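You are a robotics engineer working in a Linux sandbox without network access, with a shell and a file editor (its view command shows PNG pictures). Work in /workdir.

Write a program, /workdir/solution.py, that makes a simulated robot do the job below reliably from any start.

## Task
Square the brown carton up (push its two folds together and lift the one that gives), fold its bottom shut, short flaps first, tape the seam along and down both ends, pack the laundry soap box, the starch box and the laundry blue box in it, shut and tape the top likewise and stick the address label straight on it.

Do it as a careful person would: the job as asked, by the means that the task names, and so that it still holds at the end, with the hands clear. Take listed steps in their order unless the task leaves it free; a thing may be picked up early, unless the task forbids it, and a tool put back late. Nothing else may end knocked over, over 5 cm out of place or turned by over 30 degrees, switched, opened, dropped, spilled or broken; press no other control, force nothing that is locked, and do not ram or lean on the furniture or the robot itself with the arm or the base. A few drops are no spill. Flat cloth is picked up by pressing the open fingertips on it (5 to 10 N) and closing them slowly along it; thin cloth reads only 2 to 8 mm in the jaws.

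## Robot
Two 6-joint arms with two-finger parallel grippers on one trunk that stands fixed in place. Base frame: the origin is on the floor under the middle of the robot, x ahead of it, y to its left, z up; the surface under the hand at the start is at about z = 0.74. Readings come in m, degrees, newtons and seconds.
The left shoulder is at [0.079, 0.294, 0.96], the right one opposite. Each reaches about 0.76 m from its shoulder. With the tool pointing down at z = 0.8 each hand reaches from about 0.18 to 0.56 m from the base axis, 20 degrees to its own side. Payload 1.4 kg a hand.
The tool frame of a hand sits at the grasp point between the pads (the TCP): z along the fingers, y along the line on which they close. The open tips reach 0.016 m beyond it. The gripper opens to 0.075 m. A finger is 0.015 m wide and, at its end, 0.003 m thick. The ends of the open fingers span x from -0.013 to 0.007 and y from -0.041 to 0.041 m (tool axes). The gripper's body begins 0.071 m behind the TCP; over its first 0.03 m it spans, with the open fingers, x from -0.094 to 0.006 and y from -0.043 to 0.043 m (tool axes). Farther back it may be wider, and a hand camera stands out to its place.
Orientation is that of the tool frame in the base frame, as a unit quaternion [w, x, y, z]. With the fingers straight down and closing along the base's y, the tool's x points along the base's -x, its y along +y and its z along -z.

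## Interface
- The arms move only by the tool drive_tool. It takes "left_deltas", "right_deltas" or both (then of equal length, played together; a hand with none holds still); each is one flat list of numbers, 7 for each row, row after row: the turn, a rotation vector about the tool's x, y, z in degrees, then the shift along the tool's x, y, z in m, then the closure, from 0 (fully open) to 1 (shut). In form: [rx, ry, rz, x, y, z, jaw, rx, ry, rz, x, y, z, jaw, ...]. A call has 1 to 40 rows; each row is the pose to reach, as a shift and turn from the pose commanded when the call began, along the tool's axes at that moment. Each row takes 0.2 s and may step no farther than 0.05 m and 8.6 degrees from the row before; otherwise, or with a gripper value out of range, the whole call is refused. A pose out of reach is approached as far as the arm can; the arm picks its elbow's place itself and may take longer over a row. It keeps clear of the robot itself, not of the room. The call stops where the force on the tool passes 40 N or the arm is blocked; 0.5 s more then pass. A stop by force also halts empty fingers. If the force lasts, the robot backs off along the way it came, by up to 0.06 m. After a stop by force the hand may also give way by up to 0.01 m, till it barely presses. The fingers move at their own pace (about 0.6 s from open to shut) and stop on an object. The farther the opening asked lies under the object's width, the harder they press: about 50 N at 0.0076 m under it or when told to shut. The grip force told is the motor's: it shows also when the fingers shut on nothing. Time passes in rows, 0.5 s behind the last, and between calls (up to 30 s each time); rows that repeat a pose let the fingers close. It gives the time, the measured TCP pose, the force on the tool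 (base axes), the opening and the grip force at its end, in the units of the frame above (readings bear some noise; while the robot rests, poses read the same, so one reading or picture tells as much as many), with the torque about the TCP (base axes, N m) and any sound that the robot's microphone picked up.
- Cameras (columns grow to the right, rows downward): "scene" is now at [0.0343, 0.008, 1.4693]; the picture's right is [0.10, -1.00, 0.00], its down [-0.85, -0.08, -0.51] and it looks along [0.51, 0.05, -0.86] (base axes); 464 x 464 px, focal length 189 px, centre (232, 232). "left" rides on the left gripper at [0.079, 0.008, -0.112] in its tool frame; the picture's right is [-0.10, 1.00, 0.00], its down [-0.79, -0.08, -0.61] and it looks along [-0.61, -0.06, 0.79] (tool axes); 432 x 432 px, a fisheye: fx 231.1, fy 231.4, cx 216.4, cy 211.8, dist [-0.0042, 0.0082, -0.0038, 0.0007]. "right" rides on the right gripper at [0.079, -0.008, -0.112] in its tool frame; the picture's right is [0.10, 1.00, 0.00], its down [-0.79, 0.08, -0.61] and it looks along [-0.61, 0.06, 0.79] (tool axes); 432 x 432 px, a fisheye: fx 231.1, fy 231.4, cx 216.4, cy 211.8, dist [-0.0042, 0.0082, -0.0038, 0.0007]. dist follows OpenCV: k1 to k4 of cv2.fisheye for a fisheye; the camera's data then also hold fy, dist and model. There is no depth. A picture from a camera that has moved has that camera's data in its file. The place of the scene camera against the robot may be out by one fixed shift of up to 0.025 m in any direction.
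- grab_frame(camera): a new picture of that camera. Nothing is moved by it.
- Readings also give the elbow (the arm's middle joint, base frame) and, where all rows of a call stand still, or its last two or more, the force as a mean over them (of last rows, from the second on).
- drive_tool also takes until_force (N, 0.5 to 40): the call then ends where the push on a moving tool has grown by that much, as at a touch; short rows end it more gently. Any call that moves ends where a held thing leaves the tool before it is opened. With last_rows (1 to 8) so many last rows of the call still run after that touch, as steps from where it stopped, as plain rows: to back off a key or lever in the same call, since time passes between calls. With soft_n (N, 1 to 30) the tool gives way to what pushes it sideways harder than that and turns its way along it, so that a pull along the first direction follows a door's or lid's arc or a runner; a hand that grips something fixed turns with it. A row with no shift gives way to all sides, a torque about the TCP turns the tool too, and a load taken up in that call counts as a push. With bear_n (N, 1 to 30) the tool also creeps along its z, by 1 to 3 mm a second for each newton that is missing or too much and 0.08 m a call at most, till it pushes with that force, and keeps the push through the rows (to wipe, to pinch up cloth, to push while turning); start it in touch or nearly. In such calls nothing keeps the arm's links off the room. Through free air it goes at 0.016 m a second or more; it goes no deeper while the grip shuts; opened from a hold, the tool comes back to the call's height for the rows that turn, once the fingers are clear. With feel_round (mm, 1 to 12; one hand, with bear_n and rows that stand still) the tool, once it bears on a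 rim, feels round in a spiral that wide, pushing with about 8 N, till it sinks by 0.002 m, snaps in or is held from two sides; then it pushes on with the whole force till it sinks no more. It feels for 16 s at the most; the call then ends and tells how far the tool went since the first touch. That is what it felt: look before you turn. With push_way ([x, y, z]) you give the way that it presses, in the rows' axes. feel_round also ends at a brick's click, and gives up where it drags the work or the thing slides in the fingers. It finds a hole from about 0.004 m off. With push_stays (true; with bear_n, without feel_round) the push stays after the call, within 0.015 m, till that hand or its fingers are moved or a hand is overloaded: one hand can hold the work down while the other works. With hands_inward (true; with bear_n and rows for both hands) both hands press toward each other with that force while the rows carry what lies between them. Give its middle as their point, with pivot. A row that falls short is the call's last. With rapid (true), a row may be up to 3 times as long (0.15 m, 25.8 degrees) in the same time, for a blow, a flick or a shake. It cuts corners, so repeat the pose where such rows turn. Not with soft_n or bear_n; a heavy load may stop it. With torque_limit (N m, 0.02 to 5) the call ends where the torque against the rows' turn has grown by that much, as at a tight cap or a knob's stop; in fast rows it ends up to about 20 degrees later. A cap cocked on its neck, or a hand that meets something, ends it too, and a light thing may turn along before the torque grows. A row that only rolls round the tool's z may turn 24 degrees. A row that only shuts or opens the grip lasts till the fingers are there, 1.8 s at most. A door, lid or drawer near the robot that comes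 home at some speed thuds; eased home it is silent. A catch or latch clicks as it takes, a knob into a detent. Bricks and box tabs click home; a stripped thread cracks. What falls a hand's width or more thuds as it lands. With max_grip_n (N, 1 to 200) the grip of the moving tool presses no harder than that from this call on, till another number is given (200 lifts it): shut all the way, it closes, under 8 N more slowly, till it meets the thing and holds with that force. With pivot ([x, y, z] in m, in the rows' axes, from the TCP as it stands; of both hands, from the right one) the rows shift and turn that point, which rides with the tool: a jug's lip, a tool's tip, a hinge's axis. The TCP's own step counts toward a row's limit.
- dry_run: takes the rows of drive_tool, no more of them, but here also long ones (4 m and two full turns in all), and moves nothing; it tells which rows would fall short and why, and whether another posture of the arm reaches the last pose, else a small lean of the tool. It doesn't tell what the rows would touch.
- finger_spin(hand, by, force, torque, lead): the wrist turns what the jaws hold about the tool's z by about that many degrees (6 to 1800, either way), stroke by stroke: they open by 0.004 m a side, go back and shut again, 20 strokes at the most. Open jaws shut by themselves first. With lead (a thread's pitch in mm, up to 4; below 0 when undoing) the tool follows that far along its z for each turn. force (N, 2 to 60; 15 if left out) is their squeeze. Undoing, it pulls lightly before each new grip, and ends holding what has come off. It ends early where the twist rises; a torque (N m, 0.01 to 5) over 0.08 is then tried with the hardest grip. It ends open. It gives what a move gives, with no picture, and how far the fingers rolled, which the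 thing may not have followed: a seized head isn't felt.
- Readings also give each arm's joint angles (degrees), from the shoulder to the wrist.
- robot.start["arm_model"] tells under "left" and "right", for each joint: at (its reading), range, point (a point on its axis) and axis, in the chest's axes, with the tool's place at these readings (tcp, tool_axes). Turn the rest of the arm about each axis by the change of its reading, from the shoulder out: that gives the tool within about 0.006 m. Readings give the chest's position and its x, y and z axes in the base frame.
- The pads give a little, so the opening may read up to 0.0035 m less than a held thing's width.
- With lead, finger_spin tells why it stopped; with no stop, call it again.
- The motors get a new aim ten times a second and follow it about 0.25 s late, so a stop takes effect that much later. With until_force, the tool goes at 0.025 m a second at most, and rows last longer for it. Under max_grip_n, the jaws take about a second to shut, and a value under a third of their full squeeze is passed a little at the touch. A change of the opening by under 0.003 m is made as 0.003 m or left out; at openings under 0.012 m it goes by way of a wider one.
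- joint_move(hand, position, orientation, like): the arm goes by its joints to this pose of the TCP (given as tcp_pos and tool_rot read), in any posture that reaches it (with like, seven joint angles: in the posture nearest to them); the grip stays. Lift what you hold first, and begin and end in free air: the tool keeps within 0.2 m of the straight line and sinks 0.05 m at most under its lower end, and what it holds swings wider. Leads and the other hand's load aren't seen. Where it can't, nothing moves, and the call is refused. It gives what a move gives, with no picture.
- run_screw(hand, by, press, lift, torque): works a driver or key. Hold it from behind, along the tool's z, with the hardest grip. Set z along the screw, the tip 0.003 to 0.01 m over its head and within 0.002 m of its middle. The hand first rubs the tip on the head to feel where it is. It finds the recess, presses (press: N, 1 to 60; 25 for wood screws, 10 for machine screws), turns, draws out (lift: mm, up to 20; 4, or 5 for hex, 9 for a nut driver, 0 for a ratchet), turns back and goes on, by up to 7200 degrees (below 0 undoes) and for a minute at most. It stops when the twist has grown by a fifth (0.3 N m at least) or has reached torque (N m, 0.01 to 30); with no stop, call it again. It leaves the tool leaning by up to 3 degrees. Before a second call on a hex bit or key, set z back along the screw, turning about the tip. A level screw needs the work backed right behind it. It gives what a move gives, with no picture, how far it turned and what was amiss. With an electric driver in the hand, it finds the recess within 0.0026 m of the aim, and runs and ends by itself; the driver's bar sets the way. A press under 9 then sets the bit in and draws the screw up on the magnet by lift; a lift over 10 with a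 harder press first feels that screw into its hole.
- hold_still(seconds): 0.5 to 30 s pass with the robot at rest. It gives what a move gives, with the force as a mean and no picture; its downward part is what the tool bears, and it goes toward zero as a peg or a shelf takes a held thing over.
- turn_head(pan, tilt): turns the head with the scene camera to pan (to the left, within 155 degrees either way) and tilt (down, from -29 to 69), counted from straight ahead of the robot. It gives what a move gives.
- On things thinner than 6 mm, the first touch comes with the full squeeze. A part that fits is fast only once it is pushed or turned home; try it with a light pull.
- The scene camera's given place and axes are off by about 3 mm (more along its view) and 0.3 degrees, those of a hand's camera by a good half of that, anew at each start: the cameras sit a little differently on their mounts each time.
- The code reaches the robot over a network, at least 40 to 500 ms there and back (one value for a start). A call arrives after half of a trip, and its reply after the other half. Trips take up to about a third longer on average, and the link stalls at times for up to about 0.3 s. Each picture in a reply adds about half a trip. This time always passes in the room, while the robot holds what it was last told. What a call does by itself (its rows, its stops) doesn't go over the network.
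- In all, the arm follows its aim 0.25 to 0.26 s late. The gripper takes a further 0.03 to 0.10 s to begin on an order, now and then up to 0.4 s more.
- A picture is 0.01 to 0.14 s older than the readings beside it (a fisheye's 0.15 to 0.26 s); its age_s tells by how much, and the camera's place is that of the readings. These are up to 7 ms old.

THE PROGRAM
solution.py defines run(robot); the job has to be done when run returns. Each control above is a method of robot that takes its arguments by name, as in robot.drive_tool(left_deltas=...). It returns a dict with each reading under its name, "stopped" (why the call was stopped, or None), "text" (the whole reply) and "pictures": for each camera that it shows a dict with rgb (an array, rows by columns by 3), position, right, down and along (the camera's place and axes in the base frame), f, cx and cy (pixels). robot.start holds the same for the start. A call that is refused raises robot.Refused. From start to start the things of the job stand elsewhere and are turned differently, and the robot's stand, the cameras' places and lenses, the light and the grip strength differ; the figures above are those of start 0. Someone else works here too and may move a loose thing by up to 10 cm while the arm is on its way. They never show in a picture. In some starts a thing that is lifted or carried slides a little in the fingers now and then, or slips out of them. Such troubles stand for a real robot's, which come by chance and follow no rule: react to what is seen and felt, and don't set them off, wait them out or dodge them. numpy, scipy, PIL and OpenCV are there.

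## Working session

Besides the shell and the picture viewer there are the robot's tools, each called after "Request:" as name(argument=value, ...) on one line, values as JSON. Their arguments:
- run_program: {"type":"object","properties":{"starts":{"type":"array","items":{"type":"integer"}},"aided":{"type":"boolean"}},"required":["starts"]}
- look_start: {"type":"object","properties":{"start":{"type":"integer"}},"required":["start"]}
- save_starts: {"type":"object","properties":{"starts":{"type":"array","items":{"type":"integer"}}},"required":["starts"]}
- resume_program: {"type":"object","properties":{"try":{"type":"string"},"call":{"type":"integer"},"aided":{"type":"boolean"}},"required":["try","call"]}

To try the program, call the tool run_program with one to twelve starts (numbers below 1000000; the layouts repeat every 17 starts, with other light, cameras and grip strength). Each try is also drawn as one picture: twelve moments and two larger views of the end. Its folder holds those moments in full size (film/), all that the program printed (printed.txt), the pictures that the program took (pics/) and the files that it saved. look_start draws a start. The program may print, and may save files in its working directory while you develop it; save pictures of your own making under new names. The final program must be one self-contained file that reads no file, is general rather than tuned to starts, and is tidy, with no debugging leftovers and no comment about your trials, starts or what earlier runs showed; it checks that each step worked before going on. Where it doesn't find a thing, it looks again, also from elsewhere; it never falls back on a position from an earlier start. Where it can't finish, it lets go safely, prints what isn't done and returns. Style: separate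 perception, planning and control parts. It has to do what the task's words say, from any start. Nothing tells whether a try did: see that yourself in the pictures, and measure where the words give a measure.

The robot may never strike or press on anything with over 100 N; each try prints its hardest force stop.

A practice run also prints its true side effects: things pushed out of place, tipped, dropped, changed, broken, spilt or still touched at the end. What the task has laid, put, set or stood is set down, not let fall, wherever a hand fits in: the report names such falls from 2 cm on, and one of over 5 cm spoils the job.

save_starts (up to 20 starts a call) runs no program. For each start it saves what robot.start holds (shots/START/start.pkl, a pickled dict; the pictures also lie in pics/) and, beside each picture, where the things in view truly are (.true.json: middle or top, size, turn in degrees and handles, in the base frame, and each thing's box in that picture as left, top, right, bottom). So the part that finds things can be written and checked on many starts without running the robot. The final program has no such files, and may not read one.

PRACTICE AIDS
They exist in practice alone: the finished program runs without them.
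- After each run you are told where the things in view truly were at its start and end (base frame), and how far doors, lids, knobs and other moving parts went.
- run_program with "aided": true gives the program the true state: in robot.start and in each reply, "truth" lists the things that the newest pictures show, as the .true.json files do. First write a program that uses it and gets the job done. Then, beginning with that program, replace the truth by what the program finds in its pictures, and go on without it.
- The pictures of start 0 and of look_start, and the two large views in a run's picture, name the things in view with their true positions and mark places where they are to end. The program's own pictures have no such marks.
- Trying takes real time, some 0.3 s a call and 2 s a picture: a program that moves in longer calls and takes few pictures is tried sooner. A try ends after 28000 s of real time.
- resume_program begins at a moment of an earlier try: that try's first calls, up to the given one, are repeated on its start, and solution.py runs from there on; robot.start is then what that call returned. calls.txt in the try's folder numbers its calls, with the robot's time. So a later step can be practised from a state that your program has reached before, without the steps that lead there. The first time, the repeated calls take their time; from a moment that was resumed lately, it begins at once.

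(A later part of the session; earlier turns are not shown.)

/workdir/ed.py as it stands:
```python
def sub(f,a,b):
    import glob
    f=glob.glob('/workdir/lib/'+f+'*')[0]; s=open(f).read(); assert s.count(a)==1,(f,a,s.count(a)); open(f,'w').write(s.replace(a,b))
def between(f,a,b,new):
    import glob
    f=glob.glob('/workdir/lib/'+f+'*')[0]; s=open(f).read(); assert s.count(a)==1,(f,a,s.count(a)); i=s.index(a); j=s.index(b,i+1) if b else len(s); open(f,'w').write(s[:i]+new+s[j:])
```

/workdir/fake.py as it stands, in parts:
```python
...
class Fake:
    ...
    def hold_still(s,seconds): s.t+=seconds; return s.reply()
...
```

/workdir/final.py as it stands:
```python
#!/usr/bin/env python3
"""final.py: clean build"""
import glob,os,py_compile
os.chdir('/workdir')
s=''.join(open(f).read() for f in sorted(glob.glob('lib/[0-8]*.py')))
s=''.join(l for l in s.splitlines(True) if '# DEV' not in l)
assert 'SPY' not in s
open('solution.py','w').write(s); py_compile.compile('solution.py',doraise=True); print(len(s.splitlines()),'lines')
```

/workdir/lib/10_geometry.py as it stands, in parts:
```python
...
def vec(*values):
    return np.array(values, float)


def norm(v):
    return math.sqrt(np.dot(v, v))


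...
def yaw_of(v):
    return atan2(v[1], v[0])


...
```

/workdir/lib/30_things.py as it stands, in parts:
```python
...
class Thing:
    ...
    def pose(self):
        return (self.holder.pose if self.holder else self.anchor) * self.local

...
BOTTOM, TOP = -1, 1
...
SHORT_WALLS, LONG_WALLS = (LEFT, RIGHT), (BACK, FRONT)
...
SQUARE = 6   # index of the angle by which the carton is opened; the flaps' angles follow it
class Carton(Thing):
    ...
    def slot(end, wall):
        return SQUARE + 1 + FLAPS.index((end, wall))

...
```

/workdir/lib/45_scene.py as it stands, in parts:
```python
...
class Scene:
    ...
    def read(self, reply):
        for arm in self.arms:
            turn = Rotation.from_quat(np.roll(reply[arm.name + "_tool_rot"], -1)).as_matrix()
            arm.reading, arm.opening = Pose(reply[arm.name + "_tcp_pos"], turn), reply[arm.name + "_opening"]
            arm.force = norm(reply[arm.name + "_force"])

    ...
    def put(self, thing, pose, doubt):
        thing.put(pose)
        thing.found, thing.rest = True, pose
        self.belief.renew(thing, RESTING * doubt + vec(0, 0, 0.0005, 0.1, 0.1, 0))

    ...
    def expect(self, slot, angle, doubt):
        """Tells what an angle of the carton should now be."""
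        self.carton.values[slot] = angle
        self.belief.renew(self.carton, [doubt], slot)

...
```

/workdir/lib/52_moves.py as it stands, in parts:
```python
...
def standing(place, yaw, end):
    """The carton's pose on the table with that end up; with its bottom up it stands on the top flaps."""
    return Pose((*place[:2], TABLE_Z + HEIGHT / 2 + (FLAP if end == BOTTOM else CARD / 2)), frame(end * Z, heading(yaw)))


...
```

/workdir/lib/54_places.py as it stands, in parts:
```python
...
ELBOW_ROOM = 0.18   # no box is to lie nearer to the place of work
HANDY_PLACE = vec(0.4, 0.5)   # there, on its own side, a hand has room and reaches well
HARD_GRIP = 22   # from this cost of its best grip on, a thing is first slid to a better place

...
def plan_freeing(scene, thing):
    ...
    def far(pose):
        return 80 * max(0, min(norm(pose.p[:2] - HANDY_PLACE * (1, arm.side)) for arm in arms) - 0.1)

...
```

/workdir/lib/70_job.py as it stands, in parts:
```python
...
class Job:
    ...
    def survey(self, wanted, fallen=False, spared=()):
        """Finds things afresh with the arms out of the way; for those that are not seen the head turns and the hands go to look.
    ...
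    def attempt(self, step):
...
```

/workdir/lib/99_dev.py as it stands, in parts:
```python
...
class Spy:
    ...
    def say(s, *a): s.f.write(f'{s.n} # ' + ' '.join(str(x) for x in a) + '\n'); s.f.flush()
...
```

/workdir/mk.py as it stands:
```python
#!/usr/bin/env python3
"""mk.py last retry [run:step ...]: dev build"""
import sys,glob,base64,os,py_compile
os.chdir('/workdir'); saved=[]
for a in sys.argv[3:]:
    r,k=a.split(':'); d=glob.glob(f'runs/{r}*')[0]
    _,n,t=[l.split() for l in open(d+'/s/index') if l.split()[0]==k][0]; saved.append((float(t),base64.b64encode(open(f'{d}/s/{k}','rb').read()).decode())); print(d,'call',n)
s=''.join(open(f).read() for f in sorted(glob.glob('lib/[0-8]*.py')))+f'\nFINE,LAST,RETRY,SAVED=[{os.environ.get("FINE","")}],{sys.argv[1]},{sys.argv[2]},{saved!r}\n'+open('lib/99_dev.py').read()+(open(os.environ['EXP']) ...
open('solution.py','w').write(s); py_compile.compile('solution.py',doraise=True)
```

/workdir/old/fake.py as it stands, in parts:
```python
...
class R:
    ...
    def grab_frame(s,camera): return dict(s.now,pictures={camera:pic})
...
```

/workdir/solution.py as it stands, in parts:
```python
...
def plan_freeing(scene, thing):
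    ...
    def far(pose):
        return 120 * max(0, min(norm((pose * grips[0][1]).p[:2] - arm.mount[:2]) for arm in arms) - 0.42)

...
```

```bash
cd /workdir; cat > e_.py <<'EOF'
from ed import *
sub('54','''        return 80 * max(0, min(norm(pose.p[:2] - HANDY_PLACE * (1, arm.side)) for arm in arms) - 0.1)''','''        return 120 * max(0, min(norm((pose * grips[0][1]).p[:2] - arm.mount[:2]) for arm in arms) - 0.42)''')
sub('54','''HANDY_PLACE = vec(0.4, 0.5)   # there, on its own side, a hand has room and reaches well
HARD_GRIP = 22 ''','''HARD_GRIP = 22 ''')
EOF
python3 e_.py; cat lib/99_dev.py; ls exp; sed -n 135,165p runs/104_start63/calls.txt | tr '\n' ';'
```

```text
# ---- development only ----
import pickle, time, os, io, base64, zlib, traceback
np.set_printoptions(precision=3, suppress=True, linewidth=200)
def freeze(o):
    class P(pickle.Pickler):
        def persistent_id(s, o):
            if isinstance(o, Spy): return '@robot'
            if isinstance(o, type) and globals().get(o.__name__) is o and o.__module__ == Pose.__module__: return o.__name__
    b = io.BytesIO(); P(b, 2).dump(o); return zlib.compress(b.getvalue())
def thaw(b, robot=None):
    u = pickle.Unpickler(io.BytesIO(zlib.decompress(b))); u.persistent_load = lambda n: robot if n == '@robot' else globals()[n]
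    return u.load()
def r_(v, k=0): return ' '.join(f'{x:.{k}f}' for x in np.ravel(v))
class Spy:
    def __init__(s, robot):
        s.r, s.start, s.Refused, s.n, s.job = robot, robot.start, robot.Refused, 0, None
        s.truth = {}; s.seen = {}; s.note(robot.start); s.f = open('log.txt', 'w'); s.t0 = time.time(); s.time = 0; s.was = ()
        for d in 'ks': os.makedirs(d, exist_ok=True)
    def note(s, rep):
        if rep.get('truth'): s.seen = {t['name']: t for t in rep['truth']}; s.truth.update(s.seen)
    def __getattr__(s, name):
        def call(**kw):
            s.n += 1; rep = getattr(s.r, name)(**kw); s.note(rep); s.time = rep.get('time_s', s.time)
            if name == 'grab_frame':
                c = kw['camera']; s.pic = dict(rep['pictures'][c]); s.camera = c; return rep
            line = f"{s.n} t{s.time:.0f} {name[:5]} " + ' '.join(f"{k[0].upper()}{len(v) // 7}" if k.endswith('deltas') else f'{k}={v}' for k, v in kw.items())
            for h in ('left', 'right'):
                if h + '_deltas' in kw: line += f" {h[0].upper()}[{r_(rep[h + '_tcp_pos'], 3)} F {r_(rep[h + '_force'])} o{rep[h + '_opening'] * 1000:.1f}]"
            known = ('time_s', 'left_', 'right_', 'chest', 'head pan', 'left joints allow', 'right joints allow', 'taken', 'stops so far')
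            extra = [l for l in rep.get('text', '').split('\n') if not l.startswith(known)]
            a = s.angles(); a, s.was = ' '.join(x for x in a.split('|') if x not in s.was), a.split('|')
            s.f.write(line + ' ' + a + (' !! ' + ' | '.join(extra) if extra else '') + '\n'); s.f.flush(); return rep
        return call
    def say(s, *a): s.f.write(f'{s.n} # ' + ' '.join(str(x) for x in a) + '\n'); s.f.flush()
    def roller(s, aim, scene, end, fix):
        if 'blue tape gun' not in s.truth: return
        T = s.truth; F = seam_of(scene.carton, end); G = scene.gun.pose; t, c = T['blue tape gun'], T['brown carton']
        def res(w):
            R = from_rotvec(w) @ G.R
            return np.r_[(R @ vec(-0.0928, -0.017, 0) - np.subtract(t['handles'][0], t['centre'])) * 1000, np.degrees(np.arccos(R[2, 2])) - t['tilt'], 0.15 * w]
        from scipy.optimize import least_squares
        w = least_squares(res, np.zeros(3)).x; P = Pose(t['centre'], from_rotvec(w) @ G.R)
        W = scene.carton.pose * scene.carton.wall(FRONT)[0]; E = F.shifted(c['centre'] - W.p).turned(rot(Z, wrap(c['yaw'] - yaw_of(W.x), 180)), vec(*c['centre']))
        g = E.R.T @ P.R
        s.say('roll', r_(np.multiply(aim, (1000, 1000, 1))), '| bel', r_(F.inv()(G(ROLLER)) * 1000), '| true', r_(E.inv()(P(ROLLER)) * 1000), 'L', r_(np.degrees(np.arcsin(g[0, 0]))), 'ax', r_(np.degrees(g[::2, 2])), '| fix', r_(fix * 1000),
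              'grip', r_(rotvec(scene.gun.local.R @ TAPING_GRIP.R)))
    def angles(s):
        T = s.truth
        if 'brown carton' not in T: return ''
        g = lambda n: f"{T[n]['now']:.0f}" if n in T else '?'
        fl = lambda e: ','.join(g(f'brown carton {w} {e} flap') for w in ('left', 'back', 'right', 'front')); t = T['brown carton']
        return f"sq{g('brown carton left wall')}|B{fl('bottom')}|T{fl('top')}|@{r_(t['centre'], 3)} y{t['yaw']:.0f} t{t['tilt']:.0f}".replace('-0,', '0,').replace(',-0', ',0')
def spy_on(S):
    absorb, play = Scene.absorb, Hands.play
    def absorbing(scene, view, arm=None):
        pickle.dump(dict(S.pic, truth=list(S.seen.values()), scene=freeze(scene)), open(f'k/{S.n:03d}_{S.camera}.pkl', 'wb'))
        t = time.time(); seen = absorb(scene, view, arm); out = []
        for th, (n, share) in seen.items():
            T = S.seen.get({'tape gun': 'blue tape gun', 'carton': 'brown carton'}.get(th.name, th.name)); p = th.pose * th.wall(FRONT)[0] if th is scene.carton else th.pose
            if n >= 10 and (share < 0.5 or th.holder or th is scene.carton or np.linalg.norm(p.p - view.pose.p) < 0.26): out.append(f"{th.name.split()[-1 if 'box' not in th.name else -2]} {n}/{share:.2f}" + (f" [{r_((p.p - T['centre']) * 1000)}]" if T else ''))
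        S.f.write(f"{S.n} look {S.camera} {' '.join(out)} A {r_(scene.carton.values[6:]).replace('-0', '0')}\n")
        im = cv2.resize(np.uint8(view.rgb), None, fx=1.5, fy=1.5, interpolation=cv2.INTER_CUBIC); o = getattr(view, 'outline', None)
        if o is not None:
            for p, m, b in zip(view.project(o.points([t.blocks() for t in o.things])), view.matched, o.border):
                cv2.circle(im, tuple(int(v * 16) for v in (p + 0.5) * 1.5 - 0.5), 14, ((0, 255, 255) if b else (255, 255, 0)) if m > 0.5 else (255, 0, 0) if b else (255, 0, 255), -1, cv2.LINE_AA, 4)
        cv2.imwrite(f'k/{S.n:03d}.jpg', im[..., ::-1]); return seen
    def playing(hands, rows, **options):
        before = {arm: arm.joints for arm in rows}; play(hands, rows, **options)
        for arm, steps in rows.items():
            J = [arm.joints_read(p) for p, _ in steps[-6:]]
            open('lag.txt', 'a').write(f"{S.n} {arm.side} {r_(arm.joints, 2)} {r_(J[-1] - arm.joints, 2)} {r_(J[-1] - J[0], 2)} {r_(hands.give[arm], 2)}\n")
    Scene.absorb, Hands.play = absorbing, playing
    for name in [n for n in globals() if n.startswith('plan_')]:
        def told(*a, f=globals()[name], name=name, **k):
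            top = not S.busy; S.busy = True; t = time.time()
            try: r = f(*a, **k)
            finally: S.busy = not top
            cs = [r] if isinstance(r, Choice) else [c for x in r for c in (x if isinstance(x, list) else [x]) if isinstance(c, Choice)]
            if top and name == 'plan_work_place': S.say('goal', r.plan.goal.p, round(yaw_of(r.plan.goal.x)))
            if top: S.say(name, *[f"{c.arm and c.arm.name} c{c.cost:.1f} " + ' '.join(f'{k}={v:.3g}' for k, v in (c.values or {}).items() if np.isscalar(v)) for c in cs], f'({time.time() - t:.0f}s)')
            return r
        globals()[name] = told
def run(robot):
    S = Spy(robot); S.busy = False; first = 0; st = robot.start
    if SAVED and st['time_s'] > 1:
        off = lambda s: abs(s[3] - st['time_s']) / 1000 + sum(norm(a.reading.p - st[a.name + '_tcp_pos']) for a in s[2].scene.arms)
        best = min(((*thaw(base64.b64decode(b), S), t) for t, b in SAVED), key=off); S.n, first, job, _ = best; S.say('state off', round(off(best), 4))
    else: job = Job(S)
    spy_on(S); globals()['SPY'] = S
    if 'experiment' in globals():
        try: return experiment(job)
        except Exception as e: return S.say('FAILED', repr(e), traceback.format_exc())
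    for index, (name, step) in list(enumerate(job.steps()))[first:LAST + 1]:
        open(f's/{index}', 'wb').write(freeze((S.n, index, job))); open('s/index', 'a').write(f'{index} {S.n} {S.time:.1f}\n')
        S.say('=====', index, name, f'real {time.time() - S.t0:.0f}')
        globals()['MAX_ROWS'] = 3 if index in FINE else 40
        try: job.attempt(step) if RETRY else step()
        except Exception as e:
            S.say('FAILED', repr(e), traceback.format_exc() if not isinstance(e, Failed) else ''); print('FAILED', index, name, e)
            for c in ('scene', 'left', 'right'): cv2.imwrite(f'k/end_{c}.jpg', np.asarray(S.grab_frame(camera=c)['pictures'][c]['rgb'])[..., ::-1])
            return
    open(f's/{index + 1}', 'wb').write(freeze((S.n, index + 1, job))); open('s/index', 'a').write(f'{index + 1} {S.n} {S.time:.1f}\n')
    S.say('===== end', f'real {time.time() - S.t0:.0f}'); print('done', index)
common.py
common_old.py
e1.py
e10.py
e11.py
e12.py
e13.py
e14.py
e15.py
e16.py
e17.py
e18.py
e19.py
e2.py
e20.py
e21.py
e22.py
e23.py
e24.py
e25.py
e26.py
e27.py
e28.py
e29.py
e3.py
e30.py
e31.py
e32.py
e33.py
e34.py
e35.py
e36.py
e37.py
e38.py
e39.py
e4.py
e40.py
e41.py
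e42.py
e43.py
e44.py
e45.py
e46.py
e5.py
e6.py
e7.py
e8.py
e9.py
x1.py
x2.py
x3.py
x30.py
x31.py
x4.py
x40.py
x41.py
x5.py
135 264.7 s drive_tool;136 264.8 s grab_frame;137 269.9 s drive_tool;138 271.6 s hold_still;139 275.2 s drive_tool;140 276.1 s joint_move;141 281.0 s drive_tool;142 284.1 s drive_tool;143 284.3 s grab_frame;144 285.6 s turn_head;145 285.8 s grab_frame;146 288.6 s turn_head;147 292.0 s drive_tool;148 292.2 s grab_frame;149 293.8 s joint_move;150 297.2 s drive_tool;151 299.6 s hold_still;152 299.7 s grab_frame;153 302.8 s drive_tool;154 303.0 s grab_frame;155 309.2 s drive_tool;156 311.7 s hold_still;157 311.9 s grab_frame;158 315.0 s drive_tool;159 315.1 s grab_frame;160 321.5 s drive_tool;161 324.1 s hold_still;162 324.2 s grab_frame;163 327.4 s drive_tool;164 327.5 s grab_frame;165 334.7 s drive_tool;
```

```bash
cd /workdir; cat > exp/e47.py <<'EOF'

def experiment(job):
    S=job.scene
    S.put(S.carton,standing(vec(0.421,-0.131),-56,BOTTOM),0.008); S.carton.values[SQUARE]=89
    for w in range(4): S.expect(S.carton.slot(BOTTOM,w),88 if w in SHORT_WALLS else 48,8)
    job.survey([t for t in S.marks if t is not S.carton],True,S.boxes)
    job.work_pose=S.carton.pose
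    SPY.say('gun',S.gun.pose.p,yaw_of(S.gun.pose.x),S.gun.way)
    job.attempt(job.ready_gun)
    SPY.say('gun',S.gun.pose.p,yaw_of(S.gun.pose.x),S.gun.way)
EOF
EXP=exp/e47.py ./mk.py 30 1; grep -n "def put" -A14 lib/45_scene.py
```

```text
40:    def put(self, thing, pose, doubt):
41-        thing.put(pose)
42-        thing.found, thing.rest = True, pose
43-        self.belief.renew(thing, RESTING * doubt + vec(0, 0, 0.0005, 0.1, 0.1, 0))
44-
45-    def lay(self, thing, way, pose):
46-        thing.lying(way)
47-        self.put(thing, pose, 0.012)
48-        if thing is self.carton:
49-            self.expect(SQUARE, thing.square, 0.5 if thing.taped else min(thing.square / 4, 9))
50-
51-    def hold(self, thing, arm):
52-        thing.rest, thing.home = thing.pose, thing.home or thing.pose
53-        tipping = np.degrees(np.arcsin(arm.pose.y[2]))
54-        thing.put(thing.pose.turned(rot(cross(arm.pose.y, Z), tipping * (abs(tipping) > 8)), arm.pose.p), arm)
```

Request:
resume_program(try="104_start63", call=143, aided=true)

```text
start 63: the program crashed; ended at 284 s after 0 calls; force stops 0; side effects: none; picture: runs/108_start63/film.png
truly, at the start (base frame, m): brown carton middle [0.47, -0.18, 0.742], turned -90.0 degrees; laundry soap box middle [0.326, 0.03, 0.755], turned -90.0 degrees; brown carton inside top [0.428, -0.18, 0.813], turned -90.0 degrees; starch box middle [0.353, 0.202, 0.758], turned 81.0 degrees; laundry blue box middle [0.465, 0.214, 0.757], turned -158.0 degrees; address label middle [0.58, 0.06, 0.815], turned -90.0 degrees; brown carton left bottom flap middle [0.39, -0.15, 0.748], turned to 0.0 degrees (shut 90.0, open 0.0); brown carton front bottom flap middle [0.386, -0.18, 0.742], turned to 0.0 degrees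 (shut 90.0, open 0.0); brown carton left wall middle [0.47, -0.15, 0.748], turned to 2.0 degrees (shut 90.0, open 0.0); brown carton back bottom flap middle [0.386, -0.32, 0.751], turned to 0.0 degrees (shut 90.0, open 0.0); brown carton left top flap middle [0.55, -0.15, 0.748], turned to 0.0 degrees (shut 90.0, open 0.0); brown carton back wall middle [0.47, -0.32, 0.751], turned to 178.0 degrees (shut 90.0, open 0.0); brown carton front top flap middle [0.554, -0.18, 0.742], turned to 0.0 degrees (shut 90.0, open 0.0); brown carton back top flap middle [0.554, -0.32, 0.751], turned to 0.0 degrees (shut 90.0, open 0.0); label feeder middle [0.606, 0.06, 0.777], turned -90.0 degrees
truly, at the end (base frame, m): brown carton middle [0.362, -0.171, 0.859], turned -56.0 degrees; laundry soap box middle [0.438, 0.107, 0.755], turned 20.0 degrees; brown carton inside top [0.421, -0.131, 0.901], turned -56.0 degrees; starch box middle [0.353, 0.202, 0.758], turned 81.0 degrees; laundry blue box middle [0.465, 0.214, 0.757], turned -158.0 degrees; address label middle [0.58, 0.06, 0.815], turned -90.0 degrees
truly, parts that move: brown carton left bottom flap turns from 90 (shut) to 0 (open) degrees: 0 at the start, 0 to 142.9 on the way, 87.6 at the end; brown carton front bottom flap turns from 90 (shut) to 0 (open) degrees: 0 at the start, -1.5 to 90.3 on the way, 51.8 at the end; brown carton left wall turns from 90 (shut) to 0 (open) degrees: 2 at the start, 2 to 135 on the way, 89 at the end; brown carton back bottom flap turns from 90 (shut) to 0 (open) degrees: 0 at the start, -16.2 to 90.4 on the way, 52.8 at the end; brown carton left top flap turns from 90 (shut) to 0 (open) degrees: 0 at the start, 0 to 0 on the way, -0 at the end; brown carton back wall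 turns from 90 (shut) to 0 (open) degrees: 178 at the start, 45 to 178 on the way, 91 at the end; brown carton front top flap turns from 90 (shut) to 0 (open) degrees: 0 at the start, -0.9 to 4 on the way, -0.3 at the end; brown carton back top flap turns from 90 (shut) to 0 (open) degrees: 0 at the start, 0 to 3 on the way, 2 at the end
Traceback (most recent call last):
  File "solution.py", line 3025, in run
    else: job = Job(S)
                ~~~^^^
  File "solution.py", line 2162, in __init__
    self.scene = Scene(robot.start)
                 ~~~~~^^^^^^^^^^^^^
  File "solution.py", line 935, in __init__
    self.lens = {arm: arm.reading.inv() * View(start["pictures"][arm.name]).given for arm in self.arms}
                                               ~~~~~~~~~~~~~~~~~^^^^^^^^^^
KeyError: 'left'
```

```bash
cd /workdir; python3 - <<'EOF'
s=open('lib/99_dev.py').read()
s=s.replace("    else: job = Job(S)\n","""    else:
        if 'left' not in st.get('pictures', {}) or 'right' not in st.get('pictures', {}):
            r = robot.hold_still(seconds=0.5); S.start = dict(r, arm_model=st['arm_model'], pictures={c: robot.grab_frame(camera=c)['pictures'][c] for c in ('left', 'right', 'scene')})
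        job = Job(S)
""")
open('lib/99_dev.py','w').write(s)
EOF
sed -n 1,38p lib/45_scene.py; EXP=exp/e47.py ./mk.py 30 1
```

```text
RESTING = vec(1, 1, 0, 0, 0, 600)   # how a thing on the table can stray, for each metre of doubt
GRIPPED = vec(0.003, 0.004, 0.002, 1.5, 4, 3)   # how a thing can sit in a hand, in the tool's axes


class Scene:
    """All that is known of the room, kept up to date from pictures."""

    def __init__(self, start):
        self.arms = self.left, self.right = Arm("left"), Arm("right")
        self.mount = Mount()
        self.carton, self.gun, self.feeder, self.leaflet = Carton(), TapeGun(), label_feeder(), leaflet()
        self.boxes = [Packet("laundry soap box", (0.085, 0.048, 0.030), GREEN), Packet("starch box", (0.075, 0.046, 0.036), RED),
                      Packet("laundry blue box", (0.060, 0.042, 0.034), BLUE)]
        self.marks = {self.leaflet: WHITE, self.gun: ORANGE, self.carton: BROWN, self.feeder: WHITE,
                      **{box: box.colour for box in self.boxes}}
        self.table = None
        self.guesses = {}   # for each thing the ways and poses in which the last search took it to lie, the likeliest first
        self.belief = Belief([self.mount, *self.arms, *self.marks])
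        for unknown in (self.mount, *self.arms):
            self.belief.renew(unknown, unknown.SPREAD)
        self.read(start)
        self.lens = {arm: arm.reading.inv() * View(start["pictures"][arm.name]).given for arm in self.arms}
        self.tints = {camera: table_tints(tints_of(picture["rgb"])) for camera, picture in start["pictures"].items()}
        self.seen_from = {arm: arm.reading for arm in self.arms}

    def read(self, reply):
        for arm in self.arms:
            turn = Rotation.from_quat(np.roll(reply[arm.name + "_tool_rot"], -1)).as_matrix()
            arm.reading, arm.opening = Pose(reply[arm.name + "_tcp_pos"], turn), reply[arm.name + "_opening"]
            arm.force = norm(reply[arm.name + "_force"])

    def things(self):
        return [thing for thing in self.marks if thing.found]

    def held_by(self, arm):
        return [thing for thing in self.marks if thing.holder is arm]
```

Request:
resume_program(try="104_start63", call=143, aided=true)

```text
start 63: the program ran to its end; ended at 394 s after 57 calls; force stops 0; side effects: none; picture: runs/109_start63/film.png
truly, at the start (base frame, m): brown carton middle [0.47, -0.18, 0.742], turned -90.0 degrees; laundry soap box middle [0.326, 0.03, 0.755], turned -90.0 degrees; brown carton inside top [0.428, -0.18, 0.813], turned -90.0 degrees; starch box middle [0.353, 0.202, 0.758], turned 81.0 degrees; laundry blue box middle [0.465, 0.214, 0.757], turned -158.0 degrees; address label middle [0.58, 0.06, 0.815], turned -90.0 degrees; brown carton left bottom flap middle [0.39, -0.15, 0.748], turned to 0.0 degrees (shut 90.0, open 0.0); brown carton front bottom flap middle [0.386, -0.18, 0.742], turned to 0.0 degrees (shut 90.0, open 0.0); brown carton left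 wall middle [0.47, -0.15, 0.748], turned to 2.0 degrees (shut 90.0, open 0.0); brown carton back bottom flap middle [0.386, -0.32, 0.751], turned to 0.0 degrees (shut 90.0, open 0.0); brown carton left top flap middle [0.55, -0.15, 0.748], turned to 0.0 degrees (shut 90.0, open 0.0); brown carton back wall middle [0.47, -0.32, 0.751], turned to 178.0 degrees (shut 90.0, open 0.0); brown carton front top flap middle [0.554, -0.18, 0.742], turned to 0.0 degrees (shut 90.0, open 0.0); brown carton back top flap middle [0.554, -0.32, 0.751], turned to 0.0 degrees (shut 90.0, open 0.0); label feeder middle [0.606, 0.06, 0.777], turned -90.0 degrees
truly, at the end (base frame, m): brown carton middle [0.362, -0.171, 0.859], turned -56.0 degrees; laundry soap box middle [0.438, 0.107, 0.755], turned 20.0 degrees; starch box middle [0.353, 0.202, 0.758], turned 81.0 degrees; laundry blue box middle [0.465, 0.214, 0.757], turned -158.0 degrees; address label middle [0.58, 0.06, 0.815], turned -90.0 degrees; blue tape gun middle [0.376, -0.57, 0.769], turned 31.0 degrees; brown carton front top flap middle [0.361, -0.171, 0.775], turned to -0.3 degrees (shut 90.0, open 0.0); brown carton right bottom flap middle [0.459, -0.187, 0.905], turned to 87.6 degrees (shut 90.0, open 0.0)
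truly, parts that move: brown carton left bottom flap turns from 90 (shut) to 0 (open) degrees: 0 at the start, 0 to 87.6 on the way, 87.6 at the end; brown carton front bottom flap turns from 90 (shut) to 0 (open) degrees: 0 at the start, 0 to 51.8 on the way, 51.8 at the end; brown carton left wall turns from 90 (shut) to 0 (open) degrees: 2 at the start, 2 to 89 on the way, 89 at the end; brown carton back bottom flap turns from 90 (shut) to 0 (open) degrees: 0 at the start, 0 to 52.8 on the way, 52.8 at the end; brown carton left top flap turns from 90 (shut) to 0 (open) degrees: 0 at the start, 0 to 0 on the way, -0 at the end; brown carton back wall turns from 90 (shut) to 0 (open) degrees: 178 at the start, 91 to 178 on the way, 91 at the end; brown carton front top flap turns from 90 (shut) to 0 (open) degrees: 0 at the start, -0.3 to 0 on the way, -0.3 at the end; brown carton back top flap turns from 90 (shut) to 0 (open) degrees: 0 at the start, 0 to 2 on the way, 2 at the end
Mishap: the right hand finds no clear way
Mishap: can't make out how the carton lies
```

```bash
cd /workdir; cut -c1-230 runs/109_start63/log.txt; ls runs/109_start63/k/*.jpg | tr '\n' ' '
```

```text
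1 t288 turn_ pan=-10 tilt=50 sq? B?,?,?,? T?,?,?,? @0.362 -0.171 0.859 y-56 t90
2 look scene gun 46/0.37 carton 76/0.79 [129 66 1] A 89 86 49 87 52 0 0 0 0
3 t291 turn_ pan=-10 tilt=50 
3 # gun [ 0.671 -0.441  0.788] 133.07632091501526 2
3 # plan_freeing right c54.4 azimuth=-10.9 tilt=35 (0s)
3 # MISHAP the right hand finds no clear way
4 t293 hold_ seconds=1 
5 look scene gun 49/0.38 carton 76/0.80 [129 66 1] A 89 85 50 87 52 0 0 0 0
6 t295 turn_ pan=-10 tilt=50 
7 look scene gun 48/0.38 carton 76/0.79 [130 66 1] A 89 85 49 87 52 0 0 0 0
8 t298 turn_ pan=-10 tilt=50 
8 # plan_view right c0.2 azimuth=180 elevation=75 distance=0.34 roll=-90 aside=-22 (0s)
9 t301 drive R11 R[0.375 -0.193 1.065 F -2 -0 -1 o0.0] sq89 B88,53,88,52 T0,2,0,0
10 look right gun 99/0.23 [13 -23 19] carton 104/0.86 [129 67 0] A 89 84 50 87 52 0 0 0 0
10 look right gun 99/0.27 [12 -24 19] carton 221/0.14 [129 67 0] A 89 0 -2 0 4 0 0 0 0
10 # MISHAP can't make out how the carton lies
11 t305 hold_ seconds=1 
12 t308 drive R11 R[0.125 -0.507 0.998 F -1 1 0 o0.0] 
13 look scene gun 47/0.34 A 89 0 -2 0 4 0 0 0 0
14 t310 turn_ pan=-10 tilt=50 
15 look scene gun 39/0.44 carton 82/0.34 [113 -41 1] A 38 0 -2 -2 4 0 0 0 0
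16 t315 turn_ pan=-10 tilt=50 
16 # plan_view right c0.4 azimuth=180 elevation=75 distance=0.34 roll=45 aside=-12 (0s)
17 t320 drive R25 R[0.330 -0.204 1.043 F -0 0 0 o0.0] 
18 look right gun 81/0.19 carton 84/0.49 [95 53 -117] A 73 0 -2 -2 4 0 0 0 0
18 # plan_view right c1.1 azimuth=200 elevation=60 distance=0.24 roll=-45 aside=-22 (0s)
19 t332 drive R36 R[0.598 -0.491 0.868 F -4 3 0 o0.0] 
20 look right  A 72 0 -2 -2 4 0 0 0 0
21 t336 drive R13 R[0.124 -0.504 0.999 F 1 -2 1 o0.0] 
21 # plan_freeing right c25.6 azimuth=-9.02 tilt=35 (0s)
22 t340 drive R14 R[0.607 -0.378 0.842 F -4 1 -0 o0.0] 
23 look right gun 189/0.60 [7 -15 0] A 72 0 -2 -2 4 0 0 0 0
24 t342 drive R3 R[0.614 -0.378 0.815 F -4 0 1 o0.0] 
25 t351 drive R40 R[0.400 -0.507 0.806 F 6 1 13 o0.0] 
26 t352 drive R3 R[0.385 -0.515 0.806 F 5 2 12 o0.0] 
27 t354 drive R8 R[0.385 -0.509 0.856 F -1 -1 -2 o0.0] 
28 t357 drive R9 R[0.127 -0.505 1.001 F 1 -3 0 o0.0] 
29 look scene carton 73/0.24 [96 53 -117] A 72 0 -2 -2 4 0 0 0 0
29 # plan_freeing right c3.8 azimuth=-31.6 tilt=15 (0s)
30 t360 drive R9 R[0.406 -0.503 0.852 F -2 1 -0 o0.0] 
31 look right gun 143/0.52 [6 -13 0] A 72 0 -2 -2 4 0 0 0 0
32 t362 drive R3 R[0.408 -0.503 0.821 F 1 0 1 o0.0] 
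33 t367 drive R21 R[0.327 -0.455 0.809 F 6 -2 21 o0.0] 
34 t369 drive R8 R[0.323 -0.451 0.858 F -0 0 -1 o0.0] 
35 t371 drive R7 R[0.124 -0.503 0.999 F 0 0 -1 o0.0] 
36 look scene carton 73/0.23 [96 54 -117] A 72 0 -2 -2 4 0 0 0 0
36 # plan_freeing None c45.0  (0s)
36 # plan_gun_move right c9.7 turn=180 tilt=-5 lean=0 (0s)
37 t374 drive R9 R[0.421 -0.509 0.844 F -4 3 1 o50.3] 
38 look right gun 128/0.84 [6 -13 0] A 72 0 -2 -2 4 0 0 0 0
39 t376 drive R3 R[0.424 -0.509 0.802 F -0 1 2 o50.3] 
40 look right gun 122/0.90 [6 -12 0] A 72 0 -2 -2 4 0 0 0 0
41 t378 drive R2 R[0.422 -0.507 0.795 F -2 1 1 o50.3] 
42 t379 drive R3 R[0.426 -0.509 0.767 F -2 2 0 o50.3] 
43 t380 drive R1 max_grip_n=200 R[0.426 -0.510 0.766 F -4 1 0 o21.8] 
44 t382 drive R5 R[0.428 -0.510 0.826 F -3 1 -4 o21.8] 
45 look right gun 73/0.76 [5 -11 2] A 72 0 -2 -2 4 0 0 0 0
46 t386 drive R14 R[0.344 -0.610 0.812 F 2 -3 -4 o21.8] 
47 look right gun 71/0.69 [2 -11 2] A 72 0 -2 -2 4 0 0 0 0
48 t387 drive R4 R[0.340 -0.608 0.776 F 0 1 -4 o21.8] 
49 t388 drive R2 R[0.343 -0.609 0.772 F -1 2 -4 o21.8] 
50 t391 drive R18 until_force=8 R[0.343 -0.609 0.765 F -2 3 0 o21.8]  !! stopped in row 10 (right hand): the force on the tool changed by as much as was asked; the commanded pose now lies on the row's line, as far along as the too
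51 t392 drive R1 max_grip_n=200 R[0.342 -0.609 0.765 F 2 -2 -1 o46.7] 
52 t394 drive R4 R[0.345 -0.606 0.829 F 1 1 -2 o46.7] 
53 look right gun 130/0.69 [2 -11 0] A 72 0 -2 -2 4 0 0 0 0
53 # gun [ 0.378 -0.581  0.769] 30.571867568282997 0
runs/109_start63/k/002.jpg runs/109_start63/k/005.jpg runs/109_start63/k/007.jpg runs/109_start63/k/010.jpg runs/109_start63/k/013.jpg runs/109_start63/k/015.jpg runs/109_start63/k/018.jpg runs/109_start63/k/020.jpg runs/109_start63/k/023.jpg runs/109_start63/k/029.jpg runs/109_start63/k/031.jpg runs/109_start63/k/036.jpg runs/109_start63/k/038.jpg runs/109_start63/k/040.jpg runs/109_start63/k/045.jpg runs/109_start63/k/047.jpg runs/109_start63/k/053.jpg 
```

View /workdir/runs/109_start63/film.png

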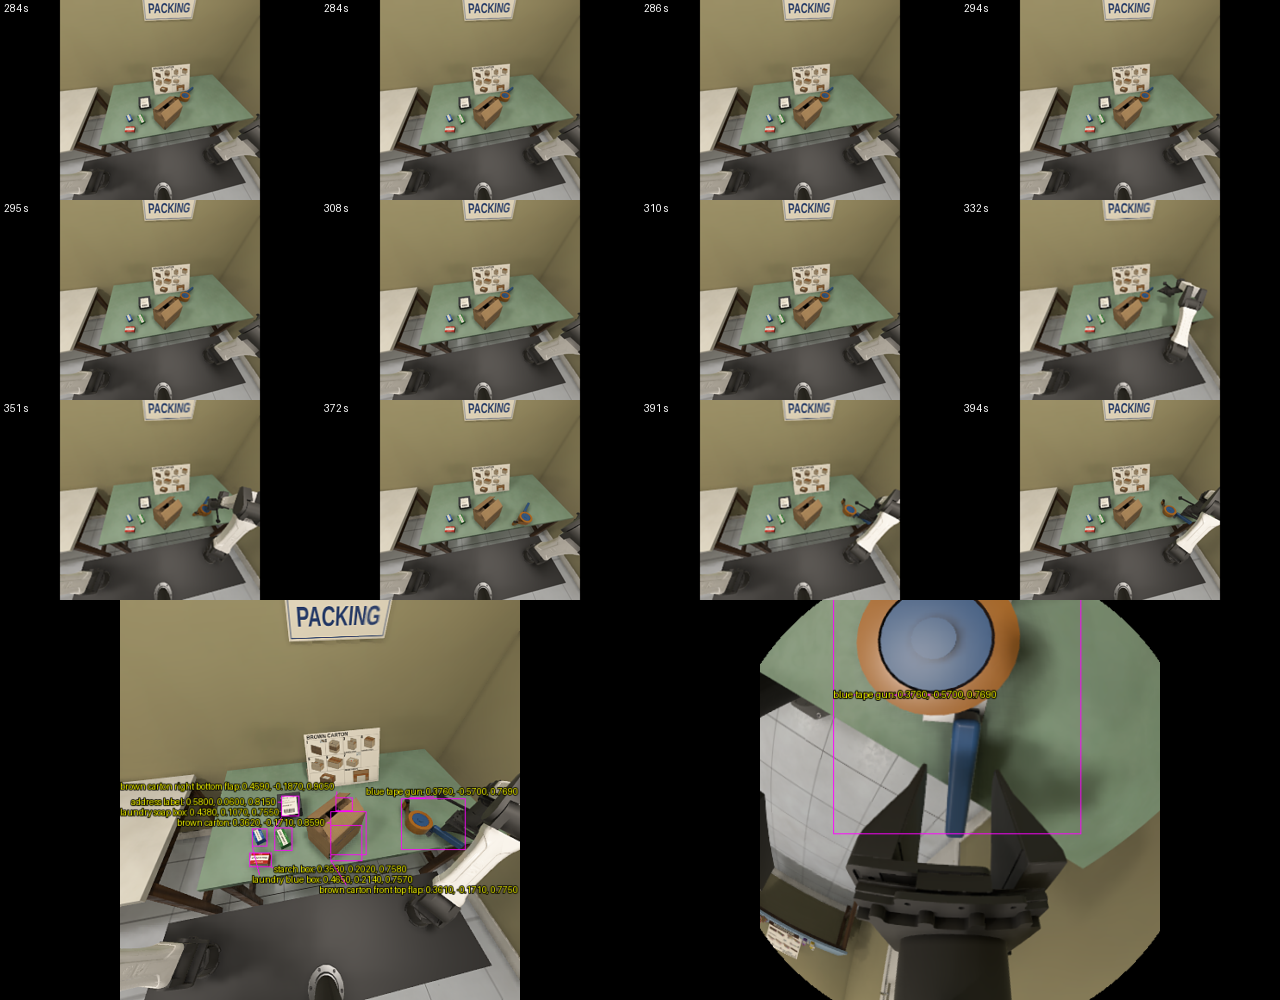

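```bash
cd /workdir; sed -n 55,176p lib/45_scene.py; sed -n 186,256p lib/30_things.py
```

```text
        self.belief.renew(thing, GRIPPED)

    def empty_feeder(self):
        self.feeder.own_parts, self.marks[self.feeder] = self.feeder.own_parts[:1], DARK

    def expect(self, slot, angle, doubt):
        """Tells what an angle of the carton should now be."""
        self.carton.values[slot] = angle
        self.belief.renew(self.carton, [doubt], slot)

    def reshape(self, angle, doubt):
        """Tells that the carton is now opened by that angle, with its middle where it was."""
        carton, middle = self.carton, self.carton.middle()
        self.expect(SQUARE, angle, doubt)
        self.put(carton, carton.pose.shifted(middle - carton.middle()), 0.003)

    def bodies(self):
        return np.vstack([arm.body() for arm in self.arms])

    def camera(self, view, arm):
        return arm.pose * self.lens[arm] if arm else self.mount.true(view.given)

    def learn(self, view, arm, things):
        return self.belief.update(view, arm or self.mount, partial(self.camera, view, arm), things, self.bodies)

    def absorb(self, view, arm=None):
        """Learns from a view of the scene camera or of an arm's camera, but not from things that are not where they should be.

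        Returns for each thing how much of its rim is in view and the share of it that was found.
        """
        if arm:
            arm.reading = view.given * self.lens[arm].inv()
        for moved in (other for other in self.arms if other is arm or self.held_by(other)):
            shift, turn = moved.reading.gap(self.seen_from[moved])
            self.seen_from[moved] = moved.reading
            self.belief.loosen(moved, moved.DRIFT * min(1.5, 0.4 + shift / 0.15 + turn / 40))
        before, seen = self.belief.snapshot(), self.learn(view, arm, self.things())
        strays = {thing for thing, (count, share) in seen.items() if count >= 15 and share < 0.3}
        if strays:
            self.belief.restore(before)
            if len(strays) < len(seen):
                seen.update(self.learn(view, arm, [thing for thing in seen if thing not in strays]))
        return defaultdict(lambda: (0, 0.0), seen)

    def pick(self, view, arm, thing, guesses):
        """Acts on that one of the guesses about a thing which a view bears out best."""
        def support(guess):
            before = self.belief.snapshot()
            guess()
            count, _ = self.learn(view, arm, self.things())[thing]
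            self.belief.restore(before)
            if count == 0:
                return -math.inf
            own = view.outline.owner == view.outline.things.index(thing)
            return np.sum(view.matched[own] - 0.5)

        max(guesses, key=support)()
        self.learn(view, arm, self.things())

    def imagine(self, pose, angles, square=90):
        """The same scene with the carton at `pose`, and with its flaps {(end, wall): angle} folded."""
        scene, carton = copy.copy(self), Carton()
        carton.put(pose)
        carton.found, carton.values[SQUARE] = True, square
        for flap, angle in angles.items():
            carton.values[carton.slot(*flap)] = angle
        scene.carton, scene.marks = carton, {carton if thing is self.carton else thing: colour for thing, colour in self.marks.items()}
        return scene

    def discover(self, view, arm, wanted, fallen):
        """Searches a view for the table and the wanted things, which may have fallen; returns those that it doesn't show."""
        view.pose = self.camera(view, arm)
        self.table = self.table or find_table(view)
        if self.table is None:
            return wanted
        pixels = np.moveaxis(np.mgrid[:view.rgb.shape[0]:4, :view.rgb.shape[1]:4][::-1], 0, -1) + 1.5
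        behind = view.hidden(view.on_level(pixels, TABLE_Z).reshape(-1, 3), self.bodies()).reshape(pixels.shape[:2])
        behind = np.kron(behind, np.ones((4, 4), bool))[:view.rgb.shape[0], :view.rgb.shape[1]]
        for thing in wanted:
            thing.found = False
        for thing in (thing for thing in self.marks if thing in wanted):
            taken = paint(view, [block for other in self.things() for block in other.blocks() if thing is not self.carton]) >= 0
            covered, finds = behind | ndimage.binary_dilation(taken, iterations=2), []
            for way in range(thing.WAYS if fallen else 1):
                thing.put(thing.lying(way))
                score, pose = search(view, thing, self.marks[thing], self.table, covered)
                finds += [(score * 0.99 ** way, way, pose)] if pose else []
            self.guesses[thing] = [find[1:] for find in sorted(finds, key=lambda find: -find[0])[:6]]
            if finds:
                self.lay(thing, *self.guesses[thing][0])
        seen = self.absorb(view, arm)
        for thing in wanted:
            thing.found = thing.found and seen[thing][1] > (0.3 if fallen else 0.42)
        return [thing for thing in wanted if not thing.found]

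    def reconsider(self, view, arm, thing):
        """Makes out from a close view how a thing lies that has been searched for, and how the carton is folded."""
        if self.guesses[thing]:
            self.pick(view, arm, thing, [partial(self.lay, thing, *guess) for guess in self.guesses[thing]])
        else:
            self.belief.loosen(thing, RESTING * 0.008)
            self.absorb(view, arm)
        end = self.carton.upper_end()
        if thing is self.carton and end and end not in thing.taped:
            for wall in LONG_WALLS + SHORT_WALLS:
                under = wall in SHORT_WALLS and max(thing.angle(end, other) for other in LONG_WALLS) > 25
                angles = (0,) if (end, wall) not in thing.worked else (80,) if under else (80, 60, 40, 20, 0)
                self.pick(view, arm, thing, [partial(self.expect, thing.slot(end, wall), angle, 9) for angle in angles])
        return self.absorb(view, arm)[thing]

    def note_contents(self, view, arm):
        """Notes which boxes a view into the open carton shows inside of it."""
        self.absorb(view, arm)
        corners = Block(self.carton.pose, (LENGTH, WIDTH, HEIGHT)).corners()
        mouth = np.zeros(view.rgb.shape[:2], np.uint8)
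        cv2.fillConvexPoly(mouth, cv2.convexHull(np.int32(view.project(corners[CORNERS[:, 2] > 0]))), 1)
        pixel_area = (norm(view.pose.p - self.carton.pose.p) / view.focal[0]) ** 2
        for box in self.boxes:
            area = np.sum((view.shares[box.colour] > 0.5) * mouth) * pixel_area
            SPY.say('inside', box.name, round(area * 1e6))  # DEV
            if area > 0.00015 and not box.found:
                box.packed = True

class Carton(Thing):
    """Its x goes to the left wall, y to the back wall and z to the top. Squared, and with a flap shut, the angle is 90."""

    ATTITUDES = (frame(-Z, X), frame(Z, X), frame(X, Y), frame(-X, Y), frame(X, Z), frame(-X, Z))
    OPENINGS = (FLAT, 22, 42, 62, 82)
    WAYS = len(OPENINGS) + len(ATTITUDES)

    def __init__(self):
        super().__init__("carton", None, WIDTH / 2 + CARD)
        self.values = np.r_[np.zeros(6), FLAT, np.zeros(len(FLAPS))]
        self.put(Pose(self.anchor.p, frame(X, Y)))
        self.rest, self.worked, self.taped = self.pose, set(), set()   # the flaps that have been worked on, and the taped ends

    def lying(self, way):
        """The first ways keep its last attitude and differ in how far it is opened."""
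        folded = self.values[SQUARE + 1:].max() > 40
        if way >= len(self.OPENINGS):
            self.values[SQUARE] = 89 if folded else 80
            return self.resting(self.rest.p, self.ATTITUDES[way - len(self.OPENINGS)])
        self.values[SQUARE] = 89 if folded else self.OPENINGS[way]
        return self.resting(self.rest.p, self.rest.R)

    def upper_end(self):
        """The end that is up, or 0 if the carton lies on a side."""
        return round(self.pose.z[2])

    @property
    def square(self):
        return self.values[SQUARE]

    @staticmethod
    def slot(end, wall):
        return SQUARE + 1 + FLAPS.index((end, wall))

    def angle(self, end, wall):
        return self.values[self.slot(end, wall)]

    def wall(self, wall):
        """A wall's middle in the carton's frame, with x along it, y to the inside and z to the top; and its length."""
        long_side, short_side = LENGTH * X, WIDTH * heading(180 - self.square)
        along = (short_side, -long_side, -short_side, long_side)[wall]
        middle = ((long_side, short_side, -long_side, -short_side)[wall] + short_side - WIDTH * Y) / 2
        R = frame(Z, along)
        return Pose(middle - CARD / 2 * R[:, 1], R), norm(along)

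    def middle(self):
        return self.pose((self.wall(FRONT)[0].p + self.wall(BACK)[0].p) / 2)

    def hinge(self, end, wall):
        """A flap's hinge in the carton's frame, with x along it, y to the inside and z the way that the open flap stands."""
        rise = HEIGHT / 2 - (CARD if wall in SHORT_WALLS else 0)
        return self.wall(wall)[0] * Pose(end * rise * Z, np.diag([end, 1.0, end]))

    def flap(self, end, wall, angle):
        """The hinge's frame turned along with the flap."""
        return self.hinge(end, wall) * Pose(R=rot(X, -angle))

    def parts(self):
        """The four walls, then the flaps in the order of FLAPS."""
        walls = [self.wall(wall) for wall in range(4)]
        parts = [Block(pose, (length, CARD, HEIGHT - 2 * CARD * (wall in SHORT_WALLS)), BROWN) for wall, (pose, length) in enumerate(walls)]
        for end, wall in FLAPS:
            middle = self.flap(end, wall, self.angle(end, wall)) * Pose(FLAP / 2 * Z)
            parts.append(Block(middle, (walls[wall][1] - 0.006, CARD, FLAP), BROWN))
        return parts

    def blocks_but(self, end, *walls):
        """All blocks but those of some flaps."""
        left_out = [4 + FLAPS.index((end, wall)) for wall in walls]
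        return [block for index, block in enumerate(self.blocks()) if index not in left_out]
```

```bash
cd /workdir; time OMP_NUM_THREADS=1 python3 fake.py 6 2 2>&1 | tail -8; ./final.py; grep -n "DEV\|SPY\|start [0-9]\|trial" solution.py | head; python3 -m pyflakes solution.py 2>&1 | head; awk '{ if (length($0)>160) print FILENAME": "FNR }' solution.py | head; cp solution.py old/clean_110.py; cp -r lib old/lib_110
```

```text
6 sim 1138 calls 351 real 56 
The label covers 100% of its size on the carton and is 0.0 degrees off straight.
The label covers 100% of its size on the carton and is 0.0 degrees off straight.
2 sim 1190 calls 365 real 74 
2927 lines
python3.13: No module named pyflakes
real	1m16.123s
user	2m11.519s
sys	0m0.315s
```

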